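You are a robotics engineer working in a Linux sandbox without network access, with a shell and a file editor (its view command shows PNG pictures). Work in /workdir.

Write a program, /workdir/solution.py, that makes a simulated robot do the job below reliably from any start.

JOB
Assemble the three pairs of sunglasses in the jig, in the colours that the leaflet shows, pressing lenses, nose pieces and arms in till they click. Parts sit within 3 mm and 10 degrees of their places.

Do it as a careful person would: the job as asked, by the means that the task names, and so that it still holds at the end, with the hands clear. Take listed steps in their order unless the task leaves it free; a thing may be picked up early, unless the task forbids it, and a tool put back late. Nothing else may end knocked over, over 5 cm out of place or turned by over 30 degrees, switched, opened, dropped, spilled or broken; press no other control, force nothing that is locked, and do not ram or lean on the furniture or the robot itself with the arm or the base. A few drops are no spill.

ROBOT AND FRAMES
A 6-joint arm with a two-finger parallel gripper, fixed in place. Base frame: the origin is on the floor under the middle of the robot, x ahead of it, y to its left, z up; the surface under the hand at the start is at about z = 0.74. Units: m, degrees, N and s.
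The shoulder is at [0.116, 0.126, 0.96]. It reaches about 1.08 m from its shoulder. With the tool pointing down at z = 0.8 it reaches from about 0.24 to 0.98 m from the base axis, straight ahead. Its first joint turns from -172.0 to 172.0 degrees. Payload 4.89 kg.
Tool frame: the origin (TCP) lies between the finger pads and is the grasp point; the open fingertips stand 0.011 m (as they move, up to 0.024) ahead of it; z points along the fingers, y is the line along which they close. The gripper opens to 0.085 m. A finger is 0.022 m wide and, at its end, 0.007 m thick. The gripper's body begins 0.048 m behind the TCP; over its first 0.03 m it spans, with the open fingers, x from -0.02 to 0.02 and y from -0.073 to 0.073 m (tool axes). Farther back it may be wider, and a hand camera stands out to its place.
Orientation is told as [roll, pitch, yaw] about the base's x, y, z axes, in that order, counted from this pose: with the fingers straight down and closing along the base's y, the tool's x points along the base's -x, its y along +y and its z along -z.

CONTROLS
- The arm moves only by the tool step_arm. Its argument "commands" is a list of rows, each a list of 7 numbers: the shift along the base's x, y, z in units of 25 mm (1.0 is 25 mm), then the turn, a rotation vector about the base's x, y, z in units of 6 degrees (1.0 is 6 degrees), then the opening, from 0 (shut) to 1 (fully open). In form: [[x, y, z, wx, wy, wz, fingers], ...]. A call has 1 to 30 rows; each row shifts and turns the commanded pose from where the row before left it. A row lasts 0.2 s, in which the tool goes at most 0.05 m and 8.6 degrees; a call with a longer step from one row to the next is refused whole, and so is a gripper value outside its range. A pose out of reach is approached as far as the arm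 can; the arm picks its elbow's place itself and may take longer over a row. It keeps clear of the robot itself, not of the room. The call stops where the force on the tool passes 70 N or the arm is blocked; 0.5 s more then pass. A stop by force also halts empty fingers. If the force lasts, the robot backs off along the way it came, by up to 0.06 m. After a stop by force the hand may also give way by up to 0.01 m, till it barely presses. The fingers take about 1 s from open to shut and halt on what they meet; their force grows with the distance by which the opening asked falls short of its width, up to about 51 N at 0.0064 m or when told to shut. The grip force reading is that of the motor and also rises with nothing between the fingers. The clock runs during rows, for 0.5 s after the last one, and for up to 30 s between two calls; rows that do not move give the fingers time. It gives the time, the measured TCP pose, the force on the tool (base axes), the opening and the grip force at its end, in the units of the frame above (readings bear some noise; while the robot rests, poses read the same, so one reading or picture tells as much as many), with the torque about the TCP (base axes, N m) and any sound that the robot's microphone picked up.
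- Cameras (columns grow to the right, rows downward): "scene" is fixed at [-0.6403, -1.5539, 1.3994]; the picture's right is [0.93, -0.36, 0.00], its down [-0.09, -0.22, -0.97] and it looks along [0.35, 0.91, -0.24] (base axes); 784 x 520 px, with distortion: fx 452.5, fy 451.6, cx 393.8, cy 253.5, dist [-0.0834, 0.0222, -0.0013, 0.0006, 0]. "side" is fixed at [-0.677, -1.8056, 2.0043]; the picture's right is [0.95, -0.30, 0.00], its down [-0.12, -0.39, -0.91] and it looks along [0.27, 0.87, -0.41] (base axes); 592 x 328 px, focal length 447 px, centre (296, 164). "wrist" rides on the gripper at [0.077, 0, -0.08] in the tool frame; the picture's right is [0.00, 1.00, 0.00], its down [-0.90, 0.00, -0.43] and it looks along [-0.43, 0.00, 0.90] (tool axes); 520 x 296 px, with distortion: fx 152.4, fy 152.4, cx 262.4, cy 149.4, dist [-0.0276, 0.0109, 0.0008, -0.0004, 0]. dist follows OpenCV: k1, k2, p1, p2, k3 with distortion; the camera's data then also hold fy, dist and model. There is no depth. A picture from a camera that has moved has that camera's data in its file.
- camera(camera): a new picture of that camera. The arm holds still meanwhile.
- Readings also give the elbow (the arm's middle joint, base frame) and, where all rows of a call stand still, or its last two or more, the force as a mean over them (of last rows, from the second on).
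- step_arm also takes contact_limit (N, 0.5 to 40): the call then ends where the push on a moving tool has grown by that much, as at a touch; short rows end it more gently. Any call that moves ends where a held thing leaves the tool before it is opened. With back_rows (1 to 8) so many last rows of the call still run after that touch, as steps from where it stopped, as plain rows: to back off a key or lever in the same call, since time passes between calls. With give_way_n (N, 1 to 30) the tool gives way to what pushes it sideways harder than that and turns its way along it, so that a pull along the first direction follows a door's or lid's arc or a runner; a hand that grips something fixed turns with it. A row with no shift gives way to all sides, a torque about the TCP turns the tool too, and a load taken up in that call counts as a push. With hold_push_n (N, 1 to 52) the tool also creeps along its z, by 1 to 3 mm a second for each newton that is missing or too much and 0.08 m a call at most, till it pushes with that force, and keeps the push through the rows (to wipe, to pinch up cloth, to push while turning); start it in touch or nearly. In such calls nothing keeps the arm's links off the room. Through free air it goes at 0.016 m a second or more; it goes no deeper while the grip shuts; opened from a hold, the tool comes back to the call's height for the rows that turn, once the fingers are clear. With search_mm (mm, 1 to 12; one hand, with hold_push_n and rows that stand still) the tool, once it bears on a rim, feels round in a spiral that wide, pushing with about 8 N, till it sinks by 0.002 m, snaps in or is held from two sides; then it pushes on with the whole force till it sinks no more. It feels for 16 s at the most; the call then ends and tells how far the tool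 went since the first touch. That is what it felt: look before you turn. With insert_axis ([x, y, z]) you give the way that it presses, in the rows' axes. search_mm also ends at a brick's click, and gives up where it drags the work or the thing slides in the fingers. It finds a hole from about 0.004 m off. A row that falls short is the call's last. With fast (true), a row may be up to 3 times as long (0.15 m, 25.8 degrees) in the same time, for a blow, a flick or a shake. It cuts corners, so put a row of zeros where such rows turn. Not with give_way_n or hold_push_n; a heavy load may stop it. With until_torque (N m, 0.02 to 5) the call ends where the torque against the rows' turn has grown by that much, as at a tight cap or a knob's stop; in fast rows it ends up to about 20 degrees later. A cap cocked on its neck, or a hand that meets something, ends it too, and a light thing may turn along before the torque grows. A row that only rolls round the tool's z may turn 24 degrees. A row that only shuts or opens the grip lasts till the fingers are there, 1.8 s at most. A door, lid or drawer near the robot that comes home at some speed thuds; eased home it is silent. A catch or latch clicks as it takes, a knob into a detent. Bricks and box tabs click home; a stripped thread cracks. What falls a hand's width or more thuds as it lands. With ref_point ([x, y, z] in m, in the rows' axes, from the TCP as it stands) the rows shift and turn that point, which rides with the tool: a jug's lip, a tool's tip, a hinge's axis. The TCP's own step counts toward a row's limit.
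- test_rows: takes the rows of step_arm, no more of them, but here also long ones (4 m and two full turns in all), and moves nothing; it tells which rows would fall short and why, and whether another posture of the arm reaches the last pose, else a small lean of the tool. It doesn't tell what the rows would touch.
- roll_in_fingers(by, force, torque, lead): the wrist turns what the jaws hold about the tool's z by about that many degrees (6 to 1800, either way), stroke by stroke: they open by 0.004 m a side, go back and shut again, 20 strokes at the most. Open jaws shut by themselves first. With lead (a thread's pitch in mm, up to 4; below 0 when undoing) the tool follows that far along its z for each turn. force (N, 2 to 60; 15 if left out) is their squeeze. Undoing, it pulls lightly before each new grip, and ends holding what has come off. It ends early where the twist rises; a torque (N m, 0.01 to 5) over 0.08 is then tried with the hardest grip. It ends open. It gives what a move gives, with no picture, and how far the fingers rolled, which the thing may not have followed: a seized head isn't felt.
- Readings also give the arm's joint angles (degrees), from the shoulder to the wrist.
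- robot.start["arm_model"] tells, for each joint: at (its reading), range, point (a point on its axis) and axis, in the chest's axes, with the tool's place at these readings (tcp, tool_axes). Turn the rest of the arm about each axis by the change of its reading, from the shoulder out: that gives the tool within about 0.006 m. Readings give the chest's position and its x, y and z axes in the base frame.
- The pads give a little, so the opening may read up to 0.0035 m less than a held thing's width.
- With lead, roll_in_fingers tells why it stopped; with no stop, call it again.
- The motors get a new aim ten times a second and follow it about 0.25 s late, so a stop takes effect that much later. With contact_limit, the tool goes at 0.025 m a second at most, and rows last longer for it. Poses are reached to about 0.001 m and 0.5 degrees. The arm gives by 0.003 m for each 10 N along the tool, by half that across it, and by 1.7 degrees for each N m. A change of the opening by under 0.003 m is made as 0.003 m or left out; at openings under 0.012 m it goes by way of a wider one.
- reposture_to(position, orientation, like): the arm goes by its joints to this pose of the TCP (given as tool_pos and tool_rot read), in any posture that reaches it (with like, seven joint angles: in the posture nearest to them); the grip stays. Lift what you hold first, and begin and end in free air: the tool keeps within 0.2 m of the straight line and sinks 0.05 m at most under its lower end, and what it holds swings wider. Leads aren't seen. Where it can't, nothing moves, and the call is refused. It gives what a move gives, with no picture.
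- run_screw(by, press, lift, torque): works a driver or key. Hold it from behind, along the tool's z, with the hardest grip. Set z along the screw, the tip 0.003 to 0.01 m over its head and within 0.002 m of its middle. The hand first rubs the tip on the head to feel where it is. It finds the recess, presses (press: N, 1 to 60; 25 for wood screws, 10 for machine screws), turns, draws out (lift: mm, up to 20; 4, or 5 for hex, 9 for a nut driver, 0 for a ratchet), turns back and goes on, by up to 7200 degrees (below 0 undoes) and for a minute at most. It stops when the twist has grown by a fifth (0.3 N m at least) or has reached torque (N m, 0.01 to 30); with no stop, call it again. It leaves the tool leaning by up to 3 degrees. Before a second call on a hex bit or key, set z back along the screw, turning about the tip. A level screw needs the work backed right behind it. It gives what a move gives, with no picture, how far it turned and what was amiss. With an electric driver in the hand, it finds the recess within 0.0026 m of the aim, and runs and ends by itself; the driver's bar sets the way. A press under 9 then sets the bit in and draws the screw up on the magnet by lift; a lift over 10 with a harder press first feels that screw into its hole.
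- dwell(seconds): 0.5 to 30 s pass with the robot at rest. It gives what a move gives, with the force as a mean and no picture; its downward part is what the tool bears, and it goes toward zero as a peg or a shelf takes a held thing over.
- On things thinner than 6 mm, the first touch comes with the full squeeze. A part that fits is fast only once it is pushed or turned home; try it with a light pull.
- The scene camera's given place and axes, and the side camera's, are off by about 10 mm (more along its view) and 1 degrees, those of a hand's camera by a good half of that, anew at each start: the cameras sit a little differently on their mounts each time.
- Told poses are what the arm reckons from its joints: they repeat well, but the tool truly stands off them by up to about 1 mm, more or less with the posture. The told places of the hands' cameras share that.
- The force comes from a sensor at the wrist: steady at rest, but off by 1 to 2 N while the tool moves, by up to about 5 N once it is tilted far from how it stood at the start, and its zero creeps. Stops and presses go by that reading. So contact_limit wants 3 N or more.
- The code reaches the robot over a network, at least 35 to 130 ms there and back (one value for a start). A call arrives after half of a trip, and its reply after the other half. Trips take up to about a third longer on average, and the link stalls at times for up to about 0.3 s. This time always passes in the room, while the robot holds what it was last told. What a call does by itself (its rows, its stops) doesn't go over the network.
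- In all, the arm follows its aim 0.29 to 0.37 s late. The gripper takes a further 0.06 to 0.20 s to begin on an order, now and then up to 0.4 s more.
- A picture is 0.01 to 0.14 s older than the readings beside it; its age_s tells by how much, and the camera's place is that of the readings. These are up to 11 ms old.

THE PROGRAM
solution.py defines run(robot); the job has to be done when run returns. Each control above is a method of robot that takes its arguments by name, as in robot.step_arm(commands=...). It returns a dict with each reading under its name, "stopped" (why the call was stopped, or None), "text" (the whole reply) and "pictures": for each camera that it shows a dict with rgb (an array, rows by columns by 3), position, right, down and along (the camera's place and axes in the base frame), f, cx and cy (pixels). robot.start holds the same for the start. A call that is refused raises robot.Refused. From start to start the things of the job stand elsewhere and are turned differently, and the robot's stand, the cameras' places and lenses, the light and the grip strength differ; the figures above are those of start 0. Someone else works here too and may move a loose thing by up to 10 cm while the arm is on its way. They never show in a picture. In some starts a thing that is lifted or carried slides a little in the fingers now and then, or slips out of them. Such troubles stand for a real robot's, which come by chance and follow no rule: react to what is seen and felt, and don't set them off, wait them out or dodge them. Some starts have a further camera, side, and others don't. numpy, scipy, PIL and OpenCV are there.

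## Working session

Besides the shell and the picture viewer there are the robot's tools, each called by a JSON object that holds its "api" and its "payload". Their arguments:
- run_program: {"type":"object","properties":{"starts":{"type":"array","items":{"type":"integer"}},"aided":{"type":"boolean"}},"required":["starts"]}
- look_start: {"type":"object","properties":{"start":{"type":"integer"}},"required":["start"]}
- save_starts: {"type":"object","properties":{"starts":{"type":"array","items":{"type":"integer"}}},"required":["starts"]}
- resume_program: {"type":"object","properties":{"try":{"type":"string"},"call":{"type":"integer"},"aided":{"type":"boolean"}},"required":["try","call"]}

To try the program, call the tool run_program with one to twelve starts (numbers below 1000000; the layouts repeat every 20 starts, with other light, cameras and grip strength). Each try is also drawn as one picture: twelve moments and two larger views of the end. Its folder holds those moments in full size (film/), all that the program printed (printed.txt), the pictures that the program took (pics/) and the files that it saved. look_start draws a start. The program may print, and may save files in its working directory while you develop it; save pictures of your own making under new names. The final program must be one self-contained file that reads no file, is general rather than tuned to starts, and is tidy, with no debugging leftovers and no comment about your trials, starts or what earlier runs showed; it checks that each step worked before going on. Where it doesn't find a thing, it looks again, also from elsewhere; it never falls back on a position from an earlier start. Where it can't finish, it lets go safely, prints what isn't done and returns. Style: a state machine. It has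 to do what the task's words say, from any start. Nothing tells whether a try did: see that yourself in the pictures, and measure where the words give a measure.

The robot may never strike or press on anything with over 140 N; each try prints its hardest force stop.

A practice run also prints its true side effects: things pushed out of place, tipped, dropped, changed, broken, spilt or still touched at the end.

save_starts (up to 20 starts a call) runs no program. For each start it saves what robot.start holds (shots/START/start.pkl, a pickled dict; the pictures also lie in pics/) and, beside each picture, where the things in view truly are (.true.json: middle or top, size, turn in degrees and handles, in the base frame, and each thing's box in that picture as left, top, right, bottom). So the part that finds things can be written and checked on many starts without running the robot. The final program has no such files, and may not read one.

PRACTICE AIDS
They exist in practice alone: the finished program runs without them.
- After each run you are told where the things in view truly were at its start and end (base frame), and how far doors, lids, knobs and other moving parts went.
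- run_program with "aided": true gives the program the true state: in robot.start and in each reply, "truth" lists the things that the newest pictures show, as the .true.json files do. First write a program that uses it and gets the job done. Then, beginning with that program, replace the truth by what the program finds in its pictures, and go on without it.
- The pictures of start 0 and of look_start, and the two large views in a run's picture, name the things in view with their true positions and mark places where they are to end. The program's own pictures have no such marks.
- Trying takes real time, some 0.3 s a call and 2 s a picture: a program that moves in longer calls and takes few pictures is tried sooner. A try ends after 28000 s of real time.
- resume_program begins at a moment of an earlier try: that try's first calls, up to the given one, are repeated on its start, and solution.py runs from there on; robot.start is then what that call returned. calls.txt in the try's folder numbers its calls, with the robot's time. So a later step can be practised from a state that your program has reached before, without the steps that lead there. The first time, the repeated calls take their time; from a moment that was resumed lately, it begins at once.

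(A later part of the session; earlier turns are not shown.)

```bash
cd /workdir && cat src/50_bench.py; tail -20 runs/061_start777007/log.txt | cut -c1-200
```

```text
# ---------------------------------------------------------------- the bench

SEARCH_LOOKS = (240, -60, 0), (210, 0, 15)
# How a look may be changed where there is no room for it, the slightest change first.
OTHER_LOOKS = sorted(
    itertools.product(range(0, 200, 20), (0, -40, 40, -90, 90), (0, -15, -30, -50)),
    key=lambda change: change[0] + abs(change[1]) - 1.5 * change[2])
WRIST_BOXES = [(-46, 46, -46, 46, -290, -75), (20, 108, -38, 38, -135, -58)]    # wrist, camera
FOREARM_RADIUS = 62.0       # with room to spare


@dataclass(eq=False)
class Part:
    kind: Kind
    shade: np.ndarray       # the darkest that it has looked, since glints only brighten it
    pose: np.ndarray
    quality: float
    fitted: bool = False

    def colour(self):
        return colour_name(self.shade, self.kind.palette)

    def middle(self):
        return apply(self.pose, self.kind.solid.middle)

    def is_racked(self):
        return self.kind is ARMS and is_standing(self.pose)

    def repeats(self, other):
        """Whether this is another sighting of a part, rather than one that lies on top of it."""
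        relative, solid = inverse(other.pose) @ self.pose, self.kind.solid
        body, edge = apply(relative, solid.body), apply(relative, solid.points)
        inside = (solid.height_at(body[:, :2]) > 0) & (abs(body[:, 2]) < 6)
        if inside.mean() < 0.2 and np.linalg.norm(other.middle() - self.middle()) > 22:
            return False
        return (self.quality < self.kind.least_quality + 0.04
                or (self.colour() == other.colour() and not other.fitted)
                or cdist(edge[:, :2], solid.points[:, :2]).min(1).mean() < 3)


class Bench:
    """What is known to be on the table, and how the hand gets about and looks at it."""

    def __init__(self, hand):
        self.hand, self.parts, self.table, self.left_edge = hand, [], TABLE_ABOUT, np.inf
        self.jig = self.board = self.rack = self.leaflet = self.grey = None
        self.lenience = 0.0     # how much less clearly than usual a part may show

    def posts(self):
        return [self.board @ post for post in POSTS]

    def slots(self):
        return [self.rack @ slot for slot in SLOTS]

    def blocks(self):
        return [(PLATE, self.jig), (BOARD, self.board), (RACK, self.rack)]

    def fixtures(self):
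        return self.blocks() + [(LOCATORS, self.jig)] + [(POST, post) for post in self.posts()]

    def ground(self, kind, points):
        """The level of what such a part could lie on at these points; brinks don't count."""
        level = np.full(len(points), self.table)
        for solid, pose in self.fixtures() + [
                (part.kind.solid, part.pose) for part in self.parts
                if is_level(part.pose) and (part.fitted or part.kind is not kind)]:
            xy = apply(inverse(pose), points)[:, :2]
            height = solid.height_at(xy + 1.5 * np.sign(xy))
            level = np.maximum(level, (height > 0) * (pose[2, 3] + solid.floor + height))
        return level

    def settled(self, kind, pose):
        """How a part comes to rest, straight over or under a pose."""
        solid = kind.solid
        skin = np.vstack([solid.points, solid.body * [1, 1, 0] + [0, 0, solid.floor - kind.bulge]])
        skin, middle = apply(pose, skin[::1 + len(skin) // 400]), apply(pose, solid.body.mean(0))
        rise, *slope = linprog([1, 0, 0], -np.c_[np.ones(len(skin)), (skin - middle)[:, :2]],
                               skin[:, 2] - self.ground(kind, skin),
                               bounds=[(None, None)] + 2 * [(-0.6, 0.6)]).x
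        tilt = turn(*np.degrees(np.arctan([slope[1], -slope[0]])))
        return shift(z=rise) @ shift(*middle) @ tilt @ shift(*-middle) @ pose

    def is_on_jig(self, part):
        body = apply(inverse(self.jig) @ part.pose, part.kind.solid.body)
        return PLATE.height_at(body[:, :2]).any()

    def vacant(self, part, pose):
        """Whether a part could lie at a pose without coming near another."""
        body = apply(pose, part.kind.solid.body)[:, :2]
        return all(cdist(body, apply(other.pose, other.kind.solid.body)[:, :2]).min() > 6
                   for other in self.parts if other is not part)

    def ways_out(self, part):
        """Shifts that could free a part, those first that lead to open ground without climbing."""
        body = apply(part.pose, part.kind.solid.body)
        compass = np.array([apply(turn(z=heading), [1, 0, 0]) for heading in range(0, 360, 30)])
        rings = np.vstack([radius * compass for radius in (10, 20, 30)])
        around = (body[::1 + len(body) // 40, None] + rings).reshape(-1, 3)

        def effort(way):
            climb = max((self.ground(part.kind, body + share * way) - body[:, 2]).max()
                        for share in (0.25, 0.5, 0.75, 1))
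            level = self.ground(part.kind, around + way)
            return max(climb, 0) + 10 * np.mean(level > np.median(level)) + np.linalg.norm(way) / 50

        ways = [length * way for way in compass for length in (20, 40)
                if self.vacant(part, shift(*length * way) @ part.pose)]
        return sorted(ways, key=effort)

    def obstacles(self, but):
        """All that is in the way; the hand goes among the racked arms only to take one."""
        return (self.fixtures() + [(STAND, self.leaflet)]
                + [(part.kind.solid, part.pose) for part in self.parts if part is not but]
                + [(FULL_RACK, self.rack)] * (but is None))

    def clear(self, tool, opening, margin, but=None, load=()):
        """Whether the hand at this pose, with the boxes of its load, touches nothing."""
        boxes = np.sort(np.reshape(hand_boxes(opening) + WRIST_BOXES + list(load), (-1, 3, 2)))
        boxes = boxes + [-margin, margin]
        corners = apply(tool, box_corners(boxes).reshape(-1, 3))
        if corners[:, 2].min() < self.table or corners[:, 1].max() > self.left_edge:
            return False
        for solid, pose in self.obstacles(but):
            if apart(pose, tool) < solid.radius + 220:
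                edges = apply(inverse(tool) @ pose, solid.points)[:, None]
                if (solid.contains(apply(inverse(pose), corners)).any()
                        or ((edges > boxes[..., 0]) & (edges < boxes[..., 1])).all(2).any()):
                    return False
        return self.clear_for_forearm(tool, but)

    def clear_for_forearm(self, tool, but):
        forearm = self.hand.forearm(tool)
        edges = np.vstack([apply(pose, solid.points[::5]) for solid, pose in self.obstacles(but)])
        return min(cdist(forearm, edges).min(), forearm[:, 2].min() - self.table) > FOREARM_RADIUS

    def can_take(self, part, grip):
        """Whether there is room for the fingers to get round a part, and to lift it."""
        take = part.pose @ grip.tool
        lowest = take @ shift(z=-1.0 * grip.grounded)
        return (self.clear(lowest, grip.opening, 0.6, part)
                and self.clear(lowest, grip.width, 0.3, part)
                and self.clear(take @ shift(z=-25), grip.opening, 5.0, part)
                and self.hand.reaches(take) and self.hand.reaches(shift(z=part.kind.lift) @ take))

    def travel(self, goal, part=None, held=None):
        """Goes up, across and down to a pose, as low as is clear for the hand and its part."""
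        hand, load = self.hand, []
        if part:
            points = apply(held, part.kind.solid.points)
            load = [np.c_[points.min(0), points.max(0)].ravel()]
        lowest = max(hand.aim[2, 3], goal[2, 3])
        for height in np.arange(lowest, lowest + 400, 12):
            ends = [hand.drawn_in(at_height(end, height)) for end in (hand.aim, goal)]
            way = hand.path(*ends, 15.0)
            if all(self.clear(pose, opening, 6.0, part, load)
                   for pose in way for opening in {round(hand.opening), round(hand.asked)}):
                break
        else:
            raise NoRoom("there is no clear way")
        for pose in (way[0], way[-1]):
            if height > min(hand.aim[2, 3], goal[2, 3]) and abs(pose - hand.aim).max() > 0.02:
                hand.glide(pose)
        hand.glide(goal)

    def view_of(self, spot, distance, yaw, pitch):
        """Takes a picture of a spot, from as near to the wished-for pose as there is room."""
        self.hand.asked = FULL_OPENING
        for further, swing, nod in OTHER_LOOKS:
            tool = (downward(*spot, yaw + swing, pitch + nod)
                    @ shift(*-apply(self.hand.mount, [0, 0, distance + further])))
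            if self.clear(tool, FULL_OPENING, 14.0) and self.hand.reaches(tool):
                self.travel(tool)
                return self.hand.view()
        raise NoRoom("there is no room to look")

    def hides(self, view, part):
        """Whether the leaflet, or the racked arms, stand between the camera and a part."""
        sight = np.linspace(part.middle(), place_of(view.pose), 60)
        screens = [(STAND, self.leaflet)] + [(FULL_RACK, self.rack)] * (part.kind is not ARMS)
        return any(solid.contains(apply(inverse(pose), sight)).any() for solid, pose in screens)

    def parts_in(self, views, kind, spot, span, least, earlier=()):
        """The parts of a kind that show at least so clearly around a spot."""
        for view in views if kind is ARMS else ():      # any long edge looks much like one
            view.cover(apply(self.leaflet, LEAFLET.points))
            for solid, pose in self.blocks():
                view.discount(apply(pose, solid.points))
        sightings = kind.sightings(self, views, spot, span, [part.pose for part in earlier])
        parts, fitted = [], [part for part in self.parts if part.fitted and part.kind is kind]
        for seen in sorted(sightings, key=lambda seen: -seen.quality):
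            if seen.quality < least:
                break
            racked = kind is ARMS and is_standing(seen.pose)
            body = apply(seen.pose, (RACKED_ARM if racked else kind.solid).body)
            shades = [colour_at(body, [view], kind.unlit_share) / self.grey for view in views]
            part = Part(kind, min(shades, key=sum), seen.pose, seen.quality)
            if (kind.is_plausible(part.colour(), shades)
                    and not all(self.hides(view, part) for view in views)
                    and not any(map(part.repeats, parts + fitted))):
                parts.append(part)
        return parts

    def look_for(self, kind, spot, span, looks, doubt=0.0, earlier=()):
        """Looks around a spot, and notes and returns the parts that were not known."""
        views = [self.view_of(spot, *look) for look in looks]
        least = kind.least_quality - self.lenience - doubt
        parts = self.parts_in(views, kind, spot, span, least, earlier)
        for part, known in itertools.product(parts, self.loose(kind)):
            if (np.linalg.norm(part.middle() - known.middle()) < 7
                    and min(part.quality, known.quality) > kind.least_quality):
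                shades = [part.shade] + [known.shade] * (not part.is_racked())
                part.shade = known.shade = min(shades, key=sum)
        self.forget(earlier)
        new = [part for part in parts if not any(map(part.repeats, self.loose(kind)))]
        self.parts += new
        return new

    def look_again(self, part, attempt):
        """Replaces what is known of a loose part by what close looks show."""
        looks = part.kind.swung(part.kind.close_looks(part.pose), attempt)
        try:
            return self.look_for(part.kind, part.middle(), 24, looks, earlier=[part])
        except NoRoom:
            self.forget([part])
            return []

    def rounds(self, kind, near):
        """The spots and looks of a search of the whole table, beginning where the part may be."""
        store = kind.store(self)
        spots = [apply(self.jig, [x, y, 0])
                 for x in (-150, 20, 190, 310) for y in range(-500, 700, 180)]
        spots = [spot for spot in spots if spot[1] < self.left_edge
                 and not STAND.contains(apply(inverse(self.leaflet), spot + [-60, 0, 5]))]
        quick = ([(near, SEARCH_LOOKS)] * (near is not None)
                 + [(store, np.add(kind.store_looks, (0, swing, 0))) for swing in kind.swings]
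                 + [(spot, kind.close_looks(np.eye(4))) for spot in kind.hideouts(self)]
                 + [(spot, SEARCH_LOOKS[1:]) for spot in spots])
        thorough = [(spot, SEARCH_LOOKS) for spot in spots]
        start = store if near is None else near
        return [stop for stops in (quick, thorough)
                for stop in sorted(stops, key=lambda stop: np.linalg.norm(stop[0] - start))]

    def seek(self, kind, enough, attempt=0, near=None):
        """Searches until enough(parts of this kind), checking doubtful finds from close by."""
        for spot, looks in self.rounds(kind, near):
            with contextlib.suppress(NoRoom):
                for part in self.look_for(kind, spot, 130, kind.swung(looks, attempt), kind.doubt):
                    doubtful = len(looks) == 1 or part.quality < kind.least_quality + 0.1
                    if doubtful or near is not None:
                        self.look_again(part, attempt)
            if enough(self.loose(kind)):
                return True
        return False

    def loose(self, kind):
        return [part for part in self.parts if part.kind is kind and not part.fitted]

    def forget(self, parts):
        self.parts = [part for part in self.parts if part not in parts]
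   look #95 lens [ 845.4 -340.5  740. ] 130
   look #97 lens [675.6 379.5 740. ] 130
   look #99 lens [845.6 379.5 740. ] 130
   look #101 lens [ 965.4 -340.6  740. ] 130
   look #103 lens [ 505.4 -340.5  740. ] 130
   look #105 lens [965.6 379.4 740. ] 130
   look #107 lens [505.6 379.5 740. ] 130
   look #109 lens [ 675.4 -520.5  740. ] 130
   look #111 lens [ 845.4 -520.5  740. ] 130 
      green [5.2 5.7 4.3] q0.61 [ 882.1 -654.6  752. ] y-8.6 t35.6 
   look #114 lens [ 882.1 -654.6  752. ] 24
   look #116 lens [675.7 559.5 740. ] 130
   look #118 lens [845.7 559.5 740. ] 130
   look #120 lens [ 965.4 -520.6  740. ] 130 
      green [6.  6.8 5.2] q0.73 [1026.4 -647.7  750.9] y11.6 t21.1 
   look #123 lens [1026.4 -647.7  750.9] 24
   look #125 lens [ 505.4 -520.5  740. ] 130
   look #127 lens [965.7 559.4 740. ] 130
   look #129 lens [505.7 559.5 740. ] 130
   cpu 68
```

```bash
cd /workdir && cat src/40_kinds.py
```

```text
# ---------------------------------------------------------------- the four kinds of part

@dataclass(eq=False)
class Grip:
    tool: np.ndarray        # the tool's pose in the part's axes
    width: float
    opening: float          # on the way in
    cost: float
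    direct: bool = True     # otherwise the part has to be set down and gripped anew
    grounded: bool = False  # the fingertips go down onto what the part lies on
    twist: tuple = (0, 0, 0)    # how the jaws turn the part as they shut on it
    lie: float = 0.0        # how far the part is rolled about its y when it is set down

    def resembles(self, tool):
        return apart(self.tool, tool) < 5 and abs(np.diag(inverse(self.tool) @ tool)).min() > 0.99


def pinch(point, yaw, pitch, width, along=0.0):
    """The tool pose whose fingertips end at a point, so far along their width."""
    return downward(*point, yaw, pitch) @ shift(-along, 0, -fingertip_reach(width))


def sine(angle):
    return np.sin(np.radians(abs(angle)))


def is_level(pose):
    return tilt_of(pose) < 0.8


def is_standing(pose):
    return pose[2, 1] > 0.9


def is_on_edge(pose):
    return abs(pose[2, 0]) > 0.7


def roll_of(pose):
    """The turn about its own y that would bring a part's z uppermost."""
    return np.degrees(np.arctan2(pose[2, 0], pose[2, 2]))


class Kind:
    """How a kind of part is found, gripped and fitted."""

    palette = PLASTICS
    unlit_share = 30            # the percentage of it that is likely to be free of glints
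    symmetries = (0,)
    rolls = (0,)                # the ways up in which it can lie, as turns about its y
    can_stand = False           # on its end, by itself
    mistakes = [np.eye(4)]      # changes of its pose that leave its outline much the same
    spread = LEVEL
    least_quality = 0.68
    doubt = 0.08                # what falls short of that by so much is worth a closer look
    squeeze = 20.0              # how far the fingers are told to close beyond its width
    lift = 28.0
    detent = 0.0                # how far over its seat it rests until it is pressed in
    play = 1.5                  # how much higher still it may seem, having slid in the fingers
    top, straddle = 0.0, 0.0    # the height at which it is pressed, and the opening for that
    most_askew = 6.0            # how far it may be turned in its seat before it is pressed
    twists = ()                 # the turns that help it in under the fingertips
    bulge = 0.0                 # how far its underside stands out beyond its edges
    store_looks = ((210, 0, 15),)       # a look is the camera's distance, a yaw and a pitch
    swings = (0, 80, -40)               # each new look at a thing comes from another side

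    def swung(self, looks, attempt):
        return np.add(looks, (0, self.swings[attempt % len(self.swings)], 0))

    def is_plausible(self, colour, shades):
        return any(has_hue(shade, self.palette.get(colour, (1, 1, 1))) for shade in shades)

    def store(self, bench):
        """The middle of the place where parts of this kind are kept."""
        return apply(bench.jig, [0, 200, 0])

    def hideouts(self, bench):
        """The spots at which it may be missed unless they are looked at closely."""
        return []

    def close_looks(self, pose):
        return (150, 0, -5), (160, -90, -8), (155, -60, 20)

    def rests(self, bench, part):
        """Where a part that is awkward to grip can be set down."""
        return [bench.jig @ shift(x, y) @ turn(z=yaw) @ shift(*-self.solid.middle[:2])
                for x in (-100, 20) for y in (220, 320, 420) for yaw in range(0, 360, 90)]

    def former_rest(self, bench, pose):
        """Where a part that was taken from a pose can be put back."""
        return pose

    def lying(self, rest, roll):
        """The pose of a part that is set down rolled, on the same ground."""
        rolled = self.solid.rolled(roll)
        sunk = self.solid.floor - apply(rolled, self.solid.points)[:, 2].min()
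        return shift(z=sunk) @ rest @ rolled

    def edge_grips(self, pose, ys):
        """Grips across the faces of a part that stands on edge, to set it down so that it tips."""
        width, roll = self.solid.face - self.solid.floor, roll_of(pose)
        for (rank, y), yaw, gap, (z, grounded) in itertools.product(
                enumerate(ys), (90, -90), (14, 6), self.edge_depths):
            middle = shift(0, y, self.solid.middle[2]) @ turn(y=roll)
            yield Grip(middle @ pinch((0, 0, z), yaw, 0, width), width, width + gap,
                       14 + rank + z - gap / 3, direct=False, grounded=grounded,
                       twist=(0, wrapped(roll, 90), 0), lie=-48 * np.sign(roll))

    def guesses(self, bench, view, spot, span):
        """Likely poses of parts that lie on the table or on what stands there."""
        guesses = []
        for roll, height in itertools.product(self.rolls, (PLATE_TOP / 2, POST_TOP)):
            plane, found = shift(*spot[:2], bench.table + height), []
            likely = search(self.solid, view, plane, (span, span), *self.raster, roll)
            for pose in leading(likely, 12):
                middle = apply(pose, self.solid.middle)
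                ray = place_of(view.pose) - middle
                rise = (apply(bench.settled(self, pose), self.solid.middle) - middle)[2]
                if -12 < rise < 22:
                    found.append(bench.settled(self, shift(*ray * rise / ray[2]) @ pose))
            guesses += found[:9 // len(self.rolls) + 1]
        return guesses

    def slants(self, bench, views, spot, span, guesses):
        """Fits that are free to tilt."""
        slanted = [fit(self.solid, guess, views, LOOSE) for guess in guesses]
        for count, reaches in ((3, WIDE), (1, WIDE), (2, FINE), (1, FINE)):
            slanted += [fit(self.solid, pose @ mistake, views, LOOSE, reaches)
                        for pose in leading(slanted, count) for mistake in self.mistakes]
        return slanted

    def credited(self, bench, views, seen):
        """A sighting, with what speaks for or against it besides the edges."""
        return seen

    def sightings(self, bench, views, spot, span, earlier):
        """A tilt shows poorly, so a part lies as guessed unless a slant fits clearly better."""
        guesses = earlier + self.guesses(bench, views[-1], spot, span)
        found = [fit(self.solid, guess, views, self.spread, CLOSE) for guess in guesses]
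        for seen in self.slants(bench, views, spot, span, guesses) if len(views) > 1 else ():
            skin = apply(seen.pose, np.vstack([self.solid.points, self.solid.body]))
            gap = np.percentile(skin[:, 2] - bench.ground(self, skin), 2)
            if -5 < gap < 8 and (self.can_stand or not is_standing(seen.pose)):
                found.append(Sighting(seen.pose, seen.quality - 0.08))
        return [self.credited(bench, views, seen) for seen in found]

    def sight_held(self, view, pose):
        return fit(self.outline, pose, [view], self.in_hand, WIDE, view.fingertips())


class Frame(Kind):
    """Held by the peg on its bridge, and laid between the locators."""

    name, solid, outline, raster = "frame", FRAME, FRAME, (2.0, range(0, 360, 6))
    seats = [np.eye(4)]
    in_hand = (3, 1, 0.1, 0.3, 0.3, 10)

    def guesses(self, bench, view, spot, span):
        return [guess @ turn(z=yaw) for guess in super().guesses(bench, view, spot, span)
                for yaw in (0, 180)]

    def grips(self, pose):
        for pitch, yaw in itertools.product((0, -12, -18, -24), range(0, 360, 15)):
            point = (0, PEG_Y, RIM_TOP + 1.0 + 5 * sine(pitch))
            yield Grip(pinch(point, yaw, pitch, PEG_WIDTH, 6 * bool(pitch)), PEG_WIDTH, 14, -pitch,
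                       direct=is_level(pose))

    def socket_grips(self):
        """Tool poses that hold it by an empty socket, whatever else has been fitted to it."""
        return [pinch((side * SOCKET_X, SOCKET_Y, RIM_TOP + 1.0 + 5 * sine(pitch)), yaw, pitch,
                      SOCKET_LONG, -6 * np.sign(pitch))
                for side, yaw, pitch in itertools.product(SIDES, (0, 180), (0, 28, -28))]

    def sight_strayed(self, views, nest):
        """Its pose, if it clearly shows beside its nest rather than in it."""
        found = search(FRAME, views[-1], nest, (40, 40), 2.0, range(-40, 41, 4))
        seen = best_fit(FRAME, leading(found, 3), views, LEVEL, CLOSE)
        stray = np.linalg.norm(apply(seen.pose - nest, FRAME.points), axis=1).max()
        nested = fit(FRAME, nest, views, np.divide(STEADY, 10), FINE)
        return seen.pose if stray > 4.5 and seen.quality > nested.quality + 0.08 else None


class Lens(Kind):
    """Held by its edges, let into its rim and pressed in with the fingertips."""

    name, solid, outline, raster = "lens", LENS, LENS_FACE, (1.5, range(0, 180, 10))
    seats = [shift(side * RIM_X, 0, LENS_SEAT) for side in SIDES]
    palette, unlit_share, symmetries = TINTS, 15, (0, 180)
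    store_looks = (160, -90, -8), (165, -90, 20)
    in_hand = (3, 0, 0, 0, 0, 0)
    squeeze, detent, top, straddle = 4.0, 1.2, LENS_OVER, 22.0
    most_askew, twists = 10.0, (3, 6, 0, -3, -6, -10, 10)
    bulge, least_quality = LENS_UNDER - LENS_EDGE / 2, 0.6

    # The planes in which it can lean on a post.
    LEANS = [turn(z=way) @ shift(12) @ turn(y=tilt) @ shift(out, 0, LENS_UNDER)
             for way in range(0, 360, 30) for tilt, out in ((34, 3), (24, 16))]

    def store(self, bench):
        return apply(bench.board, [0, 0, POST_TOP])

    def rests(self, bench, part):
        return [post @ shift(z=LENS_UNDER) @ turn(z=90) for post in bench.posts()]

    def guesses(self, bench, view, spot, span):
        guesses = super().guesses(bench, view, spot, span)
        for post in bench.posts():
            if apart(post, shift(*spot)) < span + 20:
                level = search(LENS, view, post @ shift(z=LENS_UNDER), (15, 15), *self.raster)
                leaning = [seen for lean in self.LEANS
                           for seen in search(LENS, view, post @ lean, (10, 8), *self.raster)]
                guesses += leading(level, 1) + leading(leaning, 6)
        return guesses

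    def credited(self, bench, views, seen):
        """Its curved face can feign a slight tilt."""
        return Sighting(seen.pose, seen.quality - 0.06 * (0.8 < tilt_of(seen.pose) < 8))

    def sight_held(self, view, pose):
        """It is taken to be turned as it was picked up, unless another turn fits clearly better."""
        seen = super().sight_held(view, pose)
        turned = fit(LENS_FACE, pose, [view], (3, 1, 0.15, 0.2, 3, 5), WIDE, view.fingertips())
        clearly = np.linalg.norm(turn_between(pose, turned.pose)) > 4
        return turned if clearly and turned.quality > seen.quality + 0.1 else seen

    def overhang(self, pose):
        """The spot of a lens that overhangs its seat most, and the heading of its edge there."""
        edge = apply(pose, LENS.points)[:, :2]
        size = np.linalg.norm(2 * edge / [LENS_LONG, LENS_SHORT], LENS_POWER, axis=1)
        most = np.argmax(np.linalg.norm(edge, axis=1) * (1 - 1 / size))
        x, y, _ = LENS.directions[most]
        return LENS.points[most] * [1, 1, 0] - [2 * y, -2 * x, 0], np.degrees(np.arctan2(-x, y))

    def grips(self, pose):
        """One that lies flat has so low an edge that only the fingertips' corners may hold it."""
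        for yaw, side in itertools.product((0, 180, 90, -90), SIDES if tilt_of(pose) < 5 else ()):
            width = LENS_LONG if yaw % 180 else LENS_SHORT
            yield Grip(pinch((0, 0, -0.5), yaw, 12 * side, width, -10 * side), width, width + 7,
                       12.5 + (width - LENS_SHORT) / 2, direct=False, grounded=True)
        for yaw, askew, pitch, along, (depth, shallow), gap in itertools.product(
                (0, 180, 90, -90), (0, 13, -13), (0, 10, -10, 20, -20, 30, -30), (0, 4, -4, 7, -7),
                ((4.0, 0), (3.0, 1.5), (0.5, 12)), (7, 4.5)):
            width = LENS_LONG if yaw % 180 else LENS_SHORT
            grounded = depth < LENS_UNDER
            direct = is_level(pose) and width == LENS_SHORT and not pitch and not askew
            cost = shallow + 6 * (not direct) + abs(pitch) / 20 + (along / 4.5) ** 2 + (7 - gap) / 2
            if not (grounded and (pitch or tilt_of(pose) > 14)):
                yield Grip(pinch((0, 0, -depth), yaw + askew, pitch, width, along), width,
                           width + gap + abs(askew) / 4, cost + abs(askew), direct, grounded,
                           twist=(0, 0, askew))


class Nose(Kind):
    """Held across its pads and pressed onto the peg."""

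    name, solid, outline, raster = "nose piece", NOSE, NOSE, (1.2, range(0, 360, 12))
    seats = [shift(0, PEG_Y, RIM_TOP)]
    palette = {}
    spread = (20, 20, 0.3, 0.3, 0.3, 20)
    rolls, edge_depths, can_stand = (0, 90), ((-1, False), (2, False)), True
    in_hand = (3, 1, 0.15, 0.2, 0.5, 1)
    detent, top = 2.2, NOSE_HIGH
    least_quality, doubt = 0.42, 0.04

    TURNS = [turn(z=yaw) @ turn(x=nod) @ turn(y=roll) for yaw in range(0, 360, 10)
             for nod, roll in [(95, 0), *itertools.product((-18, 0, 18), range(-60, 91, 30))]]

    def hideouts(self, bench):
        return [apply(part.pose, [side * RIM_X, 0, 0])
                for part in bench.parts if part.fitted and part.kind is FRAMES for side in SIDES]

    def either_way_up(self, poses):
        return [pose @ NOSE.rolled(roll) for pose in poses for roll in (0, 180)]

    def guesses(self, bench, view, spot, span):
        return self.either_way_up(super().guesses(bench, view, spot, span))

    def sightings(self, bench, views, spot, span, earlier):
        """On edge it hardly shows which side is its top, so that is taken to be as before."""
        return [seen for seen in super().sightings(bench, views, spot, span, earlier)
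                if all(seen.pose[:2, 2] @ pose[:2, 2] > -0.8 for pose in earlier)]

    def slants(self, bench, views, spot, span, guesses):
        """On a frame it can lie in any attitude, so all of them are tried."""
        found = search_space(NOSE, views, np.r_[spot[:2], bench.table + 14], min(span + 10, 55),
                             self.TURNS)
        likely = leading([self.credited(bench, views, seen) for seen in found], 20)
        return [fit(NOSE, guess, views, LOOSE, CLOSE)
                for guess in guesses + self.either_way_up(likely)]

    def credited(self, bench, views, seen):
        """Its edges are like those of any small bar, but it is grey and has its own shades."""
        agreement, tinge = np.mean([shading(NOSE, seen.pose, view, bench.grey)
                                    for view in views], axis=0)
        return Sighting(seen.pose, seen.quality + 0.3 * (agreement - 0.8) - 4 * (tinge - 0.015))

    def grips(self, pose):
        """One that isn't right way up is taken by its ends and given a quarter turn at a time.

        One that stands on end has no grips, and so gets raked over.
        """
        if is_standing(pose):
            return
        roll = 90 * round(roll_of(pose) / 90)
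        face, (_, y, z) = NOSE.rolled(roll), NOSE.middle
        bottom = z - (NOSE_WIDTH if roll % 180 else NOSE_HIGH) / 2
        for side, pitch in itertools.product(SIDES, (58, 52)):
            if abs(wrapped(roll + 90 * side)) < abs(roll):
                tool = pinch((-1.5 * side, y, bottom + 1.3), 90 - 90 * side, pitch, NOSE_LONG, -11)
                yield Grip(face @ tool, NOSE_LONG, NOSE_LONG + 10, (58 - pitch) / 3,
                           direct=False, lie=-roll - 90 * side)
        if roll % 180:
            yield from self.edge_grips(pose, (-4, -10, 2))
            return
        for pitch, yaw, gap, along in itertools.product(
                (0, -12, -22), (90, -90), (11, 5), (0, 6, -6)):
            point = (0, -4, max(2.8, 1.0 + (11 - along) * sine(pitch)))
            yield Grip(face @ pinch(point, yaw, pitch, NOSE_WIDTH, along), NOSE_WIDTH,
                       NOSE_WIDTH + gap, 12 + point[2] - pitch - gap / 3 + abs(along) / 2,
                       direct=is_level(pose) and not pitch and not roll, lie=roll)
        for yaw, along in itertools.product((0, 180), (0, 5, -5)):
            yield Grip(face @ pinch((0, y, 2.8), yaw, 0, NOSE_LONG, along), NOSE_LONG,
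                       NOSE_LONG + 8, 20 + abs(along) / 2, direct=False, lie=roll)


class Arm(Kind):
    """Drawn from the rack by its bend and pressed into its socket.

    One that has fallen is laid across two lens posts, taken from there at a slant and racked again.
    """

    name, solid, raster = "arm", ARM, (2.0, range(0, 360, 3))
    seats = [shift(side * SOCKET_X, SOCKET_Y, SOCKET_FLOOR) @ UPRIGHT for side in SIDES]
    rolls, edge_depths = (0, 180), ((-1, True),)
    mistakes = [shift(y=y) for y in (-14, -7, 7, 14)] + [ARM.rolled(-25), ARM.rolled(25)] + [
        end @ turn(y=roll) for end in (np.eye(4), shift(y=ARM_LONG) @ turn(z=180))
        for roll in (0, 90, 180, 270)]
    store_looks, swings = ((210, -70, 0), (210, -110, 0)), (0, 18, -18)
    lift, detent, play, least_quality = 50.0, 2.5, 4.0, 0.6

    def is_plausible(self, colour, shades):
        """It is too thin to show its colour purely."""
        return True

    def store(self, bench):
        return apply(bench.rack, [0, 0, 110])

    def close_looks(self, pose):
        if is_standing(pose):
            return self.store_looks
        return np.add(super().close_looks(pose), (30, 0, 0))

    def rests(self, bench, part):
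        if is_on_edge(part.pose):
            return super().rests(bench, part)
        across = [bench.board @ shift(24, y, POST_TOP + ARM_THICK / 2) @ turn(z=90)
                  @ turn(y=180 * (part.pose[2, 2] < 0)) for y in POST_ROWS]
        there = any(abs(pose - part.pose)[:3, :3].max() < 0.3 and apart(pose, part.pose) < 15
                    for pose in across)
        return bench.slots() if there else across

    def former_rest(self, bench, pose):
        return min(bench.slots(), key=lambda slot: abs(slot - pose).sum())

    def sightings(self, bench, views, spot, span, earlier):
        """A racked one shows poorly, but there is nothing to mistake it for."""
        if spot[2] < bench.table + RACK_TOP + 15:
            return super().sightings(bench, views, spot, span, earlier)
        guesses = [slot @ shift(y=17) @ turn(x, 0, z) @ shift(y=-17)
                   for x in (-3, 0, 3) for z in (-2, 2)
                   for slot in bench.slots() if apart(slot, shift(*spot)) < span + 20]
        fits = [fit(RACKED_ARM, guess, views, (0.3, 0.3, 0, 2, 2, 0.1), CLOSE)
                for guess in filter(is_standing, earlier + guesses)]
        return [Sighting(seen.pose, seen.quality + 0.12) for seen in fits]

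    def credited(self, bench, views, seen):
        """Any long edge looks much like a lying arm, so its hook has to show too."""
        hook = fit(ARM_HOOK, seen.pose, views, STEADY, (1.5,))
        return Sighting(seen.pose, min(seen.quality, hook.quality + 0.1))

    def sight_held(self, view, pose):
        """Its sides tell how it leans one way; seen edge-on, only its shoulder tells the other."""
        eye = view.eye(pose)
        edge_on = abs(eye[0]) > abs(eye[2])
        seen = fit(ARM, pose, [view], (0, 0.5, 0, 1, 0, not edge_on), CLOSE, view.fingertips())
        end = fit(SHOULDERS[int(eye[0] > 0)], seen.pose, [view], (0, 0, 0, 0, 10, 0), WIDE,
                  view.fingertips())
        return Sighting(end.pose if edge_on and end.quality > 0.5 else seen.pose, seen.quality)

    def grips(self, pose):
        if is_standing(pose):
            for yaw, pitch in itertools.product((90, -90), (0, 12, -12, 24, -24)):
                tool = inverse(UPRIGHT) @ pinch((0, -2, 105), yaw, pitch, ARM_THICK) @ shift(z=10)
                yield Grip(tool, ARM_THICK, 17, 3.0 * (yaw < 0) + abs(pitch) / 4)
            return
        if is_on_edge(pose):
            yield from self.edge_grips(pose, (62, 48, 76, 34, 90, 20))
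            return
        face, twist = turn(y=roll_of(pose)), (0, wrapped(roll_of(pose), 90), 0)
        for y, pitch in itertools.product((66, 60), (45, 38, 52)):
            yield Grip(face @ pinch((0, y, -5), 90, pitch, 9), 9, 22, abs(pitch - 45) / 7,
                       direct=False, twist=twist)
        for y, yaw, gap in itertools.product((62, 48, 76, 34, 90, 20), (90, -90), (14, 6)):
            width = np.interp(y, (8.5, 100), (12, 7.2))
            yield Grip(face @ pinch((0, y, -1), yaw, 0, width), width, width + gap,
                       abs(y - 62) / 7 + (14 - gap) / 2, direct=False, grounded=True, twist=twist)


FRAMES, LENSES, NOSES, ARMS = KINDS = Frame(), Lens(), Nose(), Arm()
```

```bash
cd /workdir && cat src/20_vision.py; cat dev/load.py dev/why.py dev/plain.py
```

```text
# ---------------------------------------------------------------- pictures

def fingertip_reach(opening):
    """How far the fingertips stand ahead of the TCP."""
    return np.interp(opening, [0, 12, 20, 35, 38, 50, 60, 85],
                     [23.9, 24.2, 24.0, 23.0, 22.6, 20.8, 18.7, 10.8])


def hand_boxes(opening):
    """The gripper as boxes (x0, x1, y0, y1, z0, z1) in the tool frame."""
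    inner, tip = opening / 2, fingertip_reach(opening)
    half = [(-11, 11, inner, inner + 7.3, tip - 38, tip),
            (-8, 8, inner + 7, inner + 13, tip - 38, tip - 5.5),
            (-14, 14, inner + 2, inner + 24, tip - 62, tip - 32),
            (-18, 18, inner + 2, inner + 34, -48, tip - 44),
            (-20, 20, 0, 73, -75, -46)]
    return [(x0, x1, side * y0, side * y1, z0, z1)
            for x0, x1, y0, y1, z0, z1 in half for side in SIDES]


def box_corners(boxes):
    ends = np.array(list(itertools.product((0, 1), repeat=3)))
    return np.reshape(boxes, (-1, 3, 2))[:, range(3), ends]


class View:
    """A picture of the wrist camera and the pose from which it was taken."""

    def __init__(self, picture, tool, opening, correction):
        self.rgb = np.asarray(picture["rgb"], np.float32)
        self.focal = np.array([picture["f"], picture.get("fy", picture["f"])])
        self.centre = np.array([picture["cx"], picture["cy"]])
        self.distortion = np.array(picture.get("dist", np.zeros(5)), float)
        self.told = shift(*np.array(picture["position"]) * 1000)
        axes = np.array([picture["right"], picture["down"], picture["along"]]).T
        self.told[:3, :3] = Rotation.from_matrix(axes).as_matrix()
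        self.tool, self.opening = tool, opening
        self.correct(correction)

    def correct(self, correction):
        """Sets the camera's true pose, and marks the pixels that the gripper leaves free."""
        self.pose = self.told @ correction
        self.free = np.zeros(self.rgb.shape[:2], np.float32)
        self.free[3:-2, 2:-2] = 1
        for corners in box_corners(hand_boxes(self.opening)):
            self.cover(apply(self.tool, corners))
        return self

    def cover(self, corners):
        """Leaves out the pixels behind a convex body."""
        hull = cv2.convexHull(np.round(self.project(corners)).astype(np.int32))
        cv2.fillConvexPoly(self.free, hull, 0)
        cv2.polylines(self.free, [hull], True, 0, 3)

    def discount(self, points):
        """Gives less weight to the pixels along edges that are known to be of something else."""
        known = np.zeros_like(self.free)
        for pixel in np.round(self.project(points)).astype(int).tolist():
            cv2.circle(known, pixel, 2, 0.5, -1)
        self.free = np.minimum(self.free, 1 - known)

    def project(self, points, camera=None):
        camera = self.pose if camera is None else camera
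        local = (points - camera[:3, 3]) @ camera[:3, :3]
        depth = np.maximum(local[..., 2], 5.0)
        x, y = local[..., 0] / depth, local[..., 1] / depth
        k1, k2, p1, p2, k3 = self.distortion
        r2 = np.minimum(x * x + y * y, 5.0)
        gain = 1 + r2 * (k1 + r2 * (k2 + r2 * k3))
        bent = np.stack([x * gain + 2 * p1 * x * y + p2 * (r2 + 2 * x * x),
                         y * gain + 2 * p2 * x * y + p1 * (r2 + 2 * y * y)], -1)
        return self.centre + self.focal * bent

    def tinted(self, tint, others):
        """The same view, showing only how much of a tint each pixel has that the others lack."""
        _, sizes, axes = np.linalg.svd(unit(np.array(others)), full_matrices=False)
        own = tint - axes[sizes > 0.1].T @ axes[sizes > 0.1] @ tint
        view, share = copy.copy(self), np.maximum(100 * self.rgb @ own / (own @ own), 0)
        view.rgb = np.dstack(3 * [share.astype(np.float32)])
        view.free = self.free * ~ndimage.binary_dilation(self.rgb.max(2) > 240, iterations=3)
        return view

    def eye(self, pose):
        """The camera's place in the axes of a pose."""
        return apply(inverse(pose), place_of(self.pose))

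    def fingertips(self):
        return self.tool @ shift(z=fingertip_reach(self.opening) - 3)

    def colours(self, pixels, interpolation=cv2.INTER_LINEAR):
        grid = pixels.astype(np.float32).reshape(-1, pixels.shape[-2], 2)
        colours = cv2.remap(self.rgb, grid, None, interpolation, borderMode=cv2.BORDER_REPLICATE)
        return colours.reshape(*pixels.shape[:-1], 3)

    def weights(self, pixels):
        rows, columns = self.free.shape
        cells = np.round(pixels).astype(int)
        return self.free[cells[..., 1].clip(0, rows - 1), cells[..., 0].clip(0, columns - 1)]

    def shows(self, pixels):
        return self.weights(pixels) > 0


# ---------------------------------------------------------------- fitting solids to edges

class Trace:
    """The picture's edges that lie next to the outline of a solid at a supposed pose."""

    STEP = 0.25

    def __init__(self, view, edges, pose, reach):
        points, directions = edges
        pixels = view.project(apply(pose, points))
        ahead = view.project(apply(pose, points + 0.1 * directions))
        shown = view.shows(pixels)
        self.view, self.points = view, points[shown]
        self.normals = unit(ahead - pixels)[shown][:, ::-1] * [1, -1]
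        self.pixels, self.strength = pixels[shown], view.weights(pixels[shown])
        if shown.any():
            self.snap_to_edges(reach)

    def snap_to_edges(self, reach):
        offsets = np.arange(-reach - 1.5, reach + 1.51, self.STEP)
        across = self.pixels[:, None] + self.normals[:, None] * offsets[:, None]
        along = self.normals[:, None, ::-1] * [0.6, -0.6]
        profile = sum(self.view.colours(across + k * along, cv2.INTER_CUBIC)
                      for k in (-1, 0, 1)) / 3
        slope = ndimage.gaussian_filter1d(profile, 0.5 / self.STEP, axis=1, order=1) / self.STEP
        slope = np.linalg.norm(slope, axis=2)
        peaks = (slope > np.roll(slope, 1, 1)) & (slope >= np.roll(slope, -1, 1))
        appeal = np.sqrt(slope) * peaks * (abs(offsets) <= reach) / (1 + (offsets / reach) ** 2)
        each, best = np.arange(len(slope)), appeal.argmax(1).clip(1, len(offsets) - 2)
        before, top, after = (slope[each, best + k] for k in (-1, 0, 1))
        fraction = (0.5 * (after - before) / np.maximum(2 * top - before - after, 1e-6)).clip(-1, 1)
        self.pixels = self.pixels + self.normals * (offsets[best] + fraction * self.STEP)[:, None]
        self.strength *= (appeal.max(1) > 0) * top ** 2 / (top ** 2 + 6.0 ** 2)

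    def misses(self, pose, camera=None):
        """By how many pixels each point of the outline misses its edge."""
        pixels = self.view.project(apply(pose, self.points), camera)
        return ((pixels - self.pixels) * self.normals).sum(1)

    def support(self, pose):
        return self.strength / (1 + (self.misses(pose) / 0.7) ** 4)


def robust_solve(misses, strength, start, spread, scale):
    """Gauss-Newton with outliers weighted down; spread tells how far each number may be from 0."""
    values, free = start.copy(), np.flatnonzero(spread)
    prior = np.diag(1 / np.asarray(spread, float)[free] ** 2)
    first = misses(values)
    jacobian = np.array([misses(values + 0.02 * np.eye(len(values))[k]) - first
                         for k in free]).T / 0.02
    for _ in range(6):
        error = first + jacobian @ (values - start)[free]
        weighted = jacobian.T * strength / (1 + (error / scale) ** 2) ** 2
        values[free] -= np.linalg.solve(weighted @ jacobian + prior,
                                        weighted @ error + prior @ values[free])
    return values


@dataclass
class Sighting:
    pose: np.ndarray
    quality: float          # the share of the outline that the pictures confirm


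LEVEL = (20, 20, 0, 0, 0, 20)
LOOSE = (20, 20, 20, 30, 30, 20)
STEADY = (1, 1, 0, 0, 0, 1)
WIDE, CLOSE, FINE = (6, 4, 3, 2, 1.5), (3, 2, 1.5, 1.5), (2, 1.5)       # reaches, in pixels


def fit(solid, guess, views, spread=LEVEL, reaches=(4, 3, 2, 1.5), axes=None):
    """Moves a solid from a guessed pose until its outline lies on the edges in the views.

    spread tells how far it may shift and turn in the given axes, by default those of the base.
    """
    axes = shift(*guess[:3, 3]) if axes is None else axes
    offset, change, pose, traced = inverse(axes) @ guess, np.zeros(6), guess, None
    for reach in reaches:
        if traced is None or abs(change - traced).max() > 2:
            edges = [solid.edges_from(view.eye(pose)) for view in views]
            traced = change
        traces = [Trace(view, shown, pose, reach) for view, shown in zip(views, edges)]

        def misses(values):
            return np.concatenate([trace.misses(moved(axes, values) @ offset) for trace in traces])

        strength = np.concatenate([trace.strength for trace in traces])
        change = robust_solve(misses, strength, change, spread, 0.6 * reach)
        pose = moved(axes, change) @ offset
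    support = np.concatenate([trace.support(pose) for trace in traces])
    expected = sum(len(points) for points, _ in edges)
    return Sighting(pose, support.sum() / max(len(support), 0.35 * expected, 1))


def edge_map(view, grid):
    """The edges on a grid of points, as complex numbers whose angle is twice their direction."""
    pixels = view.project(grid)
    plan = cv2.GaussianBlur(view.colours(pixels), (0, 0), 0.7)
    down, right = np.gradient(plan, axis=(0, 1))
    edges = ((right + 1j * down) ** 2).sum(2)
    edges *= view.weights(pixels) / (abs(edges) + 7.0 ** 2)
    return cv2.GaussianBlur(np.dstack([edges.real, edges.imag]).astype(np.float32), (0, 0), 0.7)


def match(edges, cells, directions, margin):
    """How well an outline agrees with an edge map, wherever it is put within the map's margin."""
    cells = np.round(cells).astype(int) + margin
    doubled = -(directions[:, :2] @ [1, 1j]) ** 2 / len(cells)
    pattern = np.zeros((2 * margin + 1, 2 * margin + 1, 2), np.float32)
    np.add.at(pattern, (cells[:, 1], cells[:, 0]), np.c_[doubled.real, doubled.imag])
    return cv2.matchTemplate(edges, pattern, cv2.TM_CCORR)


def search(solid, view, around, span, cell, yaws, roll=0):
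    """Likely poses of a solid in the x-y plane of a pose, up to span (x, y) away from it."""
    points, directions = solid.plan(roll)
    margin = int(np.linalg.norm(points[:, :2], axis=1).max() / cell) + 2
    xs, ys = (cell * np.arange(-(half // cell) - margin, half // cell + margin + 1)
              for half in span)
    grid = np.stack(np.broadcast_arrays(xs, ys[:, None], solid.face), -1)
    edges = edge_map(view, apply(around, grid))
    best_score, best_yaw = -1.0, 0.0
    for yaw in yaws:
        turned = turn(z=yaw)
        score = match(edges, apply(turned, points) / cell, apply(turned, directions), margin)
        best_yaw = np.where(score > best_score, yaw, best_yaw)
        best_score = np.maximum(score, best_score)
    peaks = (best_score == ndimage.maximum_filter(best_score, 9)) & (best_score > 0.15)
    centred = shift(*-apply(turn(y=roll), solid.middle)[:2]) @ turn(y=roll)
    return [Sighting(around @ shift(xs[column + margin], ys[row + margin])
                     @ turn(z=best_yaw[row, column]) @ centred, best_score[row, column])
            for row, column in np.argwhere(peaks)]


def search_space(solid, views, spot, span, turns):
    """For each turn of a small solid, its likeliest place around a spot by all the views."""
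    margin, rises = int(solid.radius) + 1, np.arange(-10, 11, 2)
    steps = np.arange(-span - margin, span + margin + 1)
    maps = [edge_map(view, spot + np.stack(np.broadcast_arrays(steps, steps[:, None], 0), -1))
            for view in views]
    for turned in turns:
        pose, score = turned @ shift(*-solid.middle), 0
        for view, edges in zip(views, maps):
            points, directions = solid.edges_from(view.eye(shift(*spot) @ pose))
            x, y, z = place_of(view.pose) - spot
            cast = np.array([[1, 0], [0, 1], [-x / z, -y / z]])
            level = match(edges, (apply(pose, points) @ cast).clip(-margin, margin),
                          unit(apply(turned, directions) @ cast), margin)
            score += np.array([np.roll(level, (round(rise * y / z), round(rise * x / z)), (0, 1))
                               for rise in rises]) / len(views)
        layer, row, column = np.unravel_index(score.argmax(), score.shape)
        yield Sighting(shift(*spot + [column - span, row - span, rises[layer]]) @ pose, score.max())


def leading(sightings, count):
    """The poses of the best sightings."""
    return [seen.pose for seen in sorted(sightings, key=lambda seen: -seen.quality)[:count]]


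def best_fit(solid, guesses, views, spread=LEVEL, reaches=(4, 3, 2, 1.5)):
    fits = [fit(solid, guess, views, spread, reaches) for guess in guesses]
    return max(fits, key=lambda sighting: sighting.quality, default=Sighting(np.eye(4), 0.0))


# ---------------------------------------------------------------- colours

# Red, green and blue as shares of those of the jig's grey plate.
PLASTICS = {"white": (1.05, 1.05, 0.95), "red": (0.7, 0.25, 0.23), "black": (0.24, 0.25, 0.22)}
TINTS = {"blue": (0.26, 0.53, 1.1), "brown": (0.6, 0.36, 0.17), "green": (0.27, 0.5, 0.28)}


def colour_at(points, views, percentile=35):
    """The colour that the views show at these points, leaving out glints."""
    samples = [np.full(3, 255.0)]
    for view in views:
        pixels = view.project(points)
        samples.append(view.colours(pixels)[view.shows(pixels)])
    return np.percentile(np.vstack(samples), percentile, axis=0)


def colour_gap(colour, other):
    """How unlike two colours are; hue counts for more than brightness."""
    ratio = np.log((np.asarray(colour) + 0.03) / (np.asarray(other) + 0.03))
    return np.linalg.norm(ratio - 0.6 * ratio.mean())


def colour_name(colour, palette):
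    return min(palette, key=lambda name: colour_gap(colour, palette[name]), default="")


def has_hue(colour, model):
    """Whether a colour is the model's, only lighter or darker and a little more or less vivid."""
    hue, wanted = (logs - logs.mean() for logs in np.log(np.add([colour, model], 0.03)))
    vividness = np.clip(hue @ wanted / (wanted @ wanted + 1e-9), 0.7, 1.6)
    return np.linalg.norm(hue - vividness * wanted) < 0.19


def shading(solid, pose, view, grey):
    """How well a picture follows the shades of a grey solid, and how far it is from grey there."""
    facing = solid.exposure(solid.bearing(view.eye(pose)))
    pixels = view.project(apply(pose, solid.skin[facing > 0]))
    probes = pixels[::3]
    blur = np.exp(-cdist(probes, pixels, "sqeuclidean") / 1.3) * facing[facing > 0]
    cover = blur.sum(1)
    inner = (cover > 0.75 * np.percentile(cover, 80)) & view.shows(probes)
    if inner.sum() < 10:
        return 0.0, 0.0
    expected = (blur @ solid.shades(pose[2, :3])[facing > 0] / cover)[inner]
    colours = view.colours(probes[inner]) / grey
    agreement = unit(expected - expected.mean()) @ unit(colours.mean(1) - colours.mean())
    return agreement, np.log(colours + 0.1).std(1).mean()
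import glob,pickle,sys,time
import numpy as np
np.set_printoptions(precision=2,suppress=True,linewidth=170)
for _f in sorted(glob.glob('/workdir/src/*.py')): exec(compile(open(_f).read(),_f,'exec'))
from mont import mont
def tool_of(s):
    T=np.eye(4);T[:3,:3]=s['R'];T[:3,3]=s['p']*1000;return T
def views_of(run,corr=np.eye(4),tag=None):
    return [View(s['pic'],tool_of(s),s['opening']*1000,corr) for s in pickle.load(open(f'/workdir/runs/{run}/shots.pkl','rb')) if tag is None or s['tag']==tag]
def desc(T): return f"{T[:3,3]} yaw {yaw_of(T):.1f} tilt {tilt_of(T):.1f}"
def overlay(view,items,size=300,half=None):
    uv=[view.project(apply(p,s.edges_from(apply(inverse(p),view.pose[:3,3]))[0])) for s,p in items]
    a=np.vstack(uv); c=(a.min(0)+a.max(0))/2; half=half or np.ptp(a,axis=0).max()/2+8; k=size/2/half
    rgb=view.rgb*(0.6+0.4*view.free[...,None])+(1-view.free[...,None])*np.array([0,0,40])
    im=cv2.warpAffine(rgb[...,::-1].clip(0,255).astype(np.uint8),np.array([[k,0,size/2-k*c[0]],[0,k,size/2-k*c[1]]]),(size,size),flags=cv2.INTER_CUBIC)
    for u,col in zip(uv,itertools.cycle([(255,0,255),(0,255,255),(255,255,0)])):
        for q in np.round((u-c)*k+size/2).astype(int):
            if 0<=q[0]<size and 0<=q[1]<size: im[q[1],q[0]]=col
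    return im
def shots(run):
    run=glob.glob(f'/workdir/runs/{run}')[0]; out=[]
    for name in sorted(glob.glob(run+'/shots*.pk')):
        with open(name,'rb') as f:
            while True:
                try: out.append(pickle.load(f))
                except EOFError: break
    return out
def vs(run,corr=None,tag=None):
    out=[]
    for n,s in enumerate(shots(run)):
        if tag is None or s['tag']==tag:
            v=View(s['pic'],tool_of(s),s['opening']*1000,s['corr'] if corr is None else corr); v.truth=s['truth']; v.tag=s['tag'].replace('/_view',''); v.n=n; out.append(v)
    return out
def bgr(v,txt=None):
    im=v.rgb[...,::-1].clip(0,255).astype(np.uint8).copy(); cv2.putText(im,txt or f"{v.n} {v.tag}",(3,12),0,0.4,(255,0,255),1); return im
def R(s): return f'01[123]_start{s}'
def things(V):
    T={}
    for v in V:
        for t in v.truth or []: T[t['name'],tuple(t['centre'])]=dict(t,c=np.array(t['centre'])*1000)
    return list(T.values())
def states(run):
    out=[]
    with open(glob.glob(f'/workdir/runs/{run}')[0]+'/states.pk','rb') as f:
        while True:
            try: out.append(pickle.load(f))
            except EOFError: return out
class FakeRobot:
    class Refused(Exception): pass
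    def __init__(s,n): s.start=pickle.load(open(f'/workdir/shots/{n%20}/start.pkl','rb'))
    def test_rows(s,**k): return dict(text='')
def machine(run,call):
    d=[d for d in states(run) if d['call']==call][-1]
    A=Assembly(FakeRobot(int(run.split('start')[1])))
    vars(A).update(d['own']); vars(A.bench).update(d['bench']); vars(A.hand).update(d['hand'])
    P = A.bench.parts = [_part(p) for p in d['parts']]
    A.tasks = [Task(**dict(t, kind=KINDS[t['kind']], fitted=_fitted(t, P, A.bench))) for t in d['tasks']]
    A.frames = {k: P[i] for k, i in d['frames'].items()}
    A.part = None if d['part'] is None else P[d['part']]; A.task = None if d['task'] is None else A.tasks[d['task']]
    A.grip = d['grip'] and Grip(**d['grip']); return A
def _part(p):
    p = dict(p, kind=KINDS[p['kind']])
    if 'colour' in p: p['shade'] = np.array(p['kind'].palette.get(p.pop('colour'), (1, 1, 1)))
    p.pop('sure', 0)
    return Part(**p)
def _fitted(t, P, b):
    return min((p for p in P if p.kind is KINDS[t['kind']]), key=lambda p: apart(p.pose, b.jig @ NESTS[t['nest']] @ t['seat'])) if t['done'] else None
from load import *
A=machine(sys.argv[1],int(sys.argv[2])); b,h=A.bench,A.hand
print(A.task,desc(A.part.pose))
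C=Bench.clear; import collections; why=collections.Counter(); n=[0]
names={id(v):k for k,v in globals().items() if isinstance(v,Solid)}
def clear(self,tool,opening,margin,but=None,load=()):
    r=C(self,tool,opening,margin,but,load)
    if not r:
        O=self.obstacles; obs=O(but); bad=[]
        self.obstacles=lambda but:[]
        if not C(self,tool,opening,margin,but,load): bad=['table']
        else:
          for o in obs:
            self.obstacles=lambda but:[o]
            if not C(self,tool,opening,margin,but,load): bad.append(names[id(o[0])]+str(o[1][:2,3].round()))
        del self.obstacles
        why[(margin,*bad)]+=1
    return r
Bench.clear=clear
R_=Hand.reaches
def reaches(s,g):
    r=R_(s,g)
    if not r: why['roll',round(s.wrist_roll(g))]+=1
    return r
Hand.reaches=reaches
t=time.time(); print(A.plan().__name__, time.time()-t, A.grip and (desc(A.part.pose@A.grip.tool),A.grip.cost)); print(*why.most_common(12),sep='\n')
from load import *
import json
_s=pickle.load(open('/workdir/shots/0/start.pkl','rb'))
_h=Hand(FakeRobot(0)); _v=View(_s['pictures']['wrist'],_h.pose,85,np.eye(4)); MOUNT=inverse(_h.pose)@_v.told
def pv(run,n,opening=85,corr=np.eye(4)):
    pic=json.load(open(f'/workdir/runs/{run}/pics/{n:03d}_wrist.json')); pic['rgb']=cv2.imread(f'/workdir/runs/{run}/pics/{n:03d}_wrist.png')[...,::-1]
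    v=View(pic,np.eye(4),opening,corr); v=View(pic,v.told@inverse(MOUNT),opening,corr); v.n=n; v.tag=''; return v
def nums(run): return sorted(int(f.split('/')[-1].split('_')[0]) for f in glob.glob(f'/workdir/runs/{run}/pics/*_wrist.png'))
def setup(run):
    N=nums(run); seen=sight_jig(pv(run,N[1]),740); jig=shift(*seen.pose[:2,3],740)@turn(z=yaw_of(seen.pose))
    V=[pv(run,n) for n in N[2:9]]; corr,seen=calibrate(V,jig)
    A=Assembly(FakeRobot(int(run.split('start')[1]))); b=A.bench; b.jig=seen.pose; A.hand.correction=corr; A.hand.mount=MOUNT@corr
    b.grey=colour_at(apply(b.jig,PLATE.body),V)
    V=[pv(run,n,85,corr) for n in N[9:14]]
    b.leaflet,b.board,b.rack=[s.pose for s in (sight_leaflet(V[1::-1],b.jig),sight_fixture(BOARD,V[3:],b.jig),sight_fixture(RACK,V[3:],b.jig))]
    return A
```

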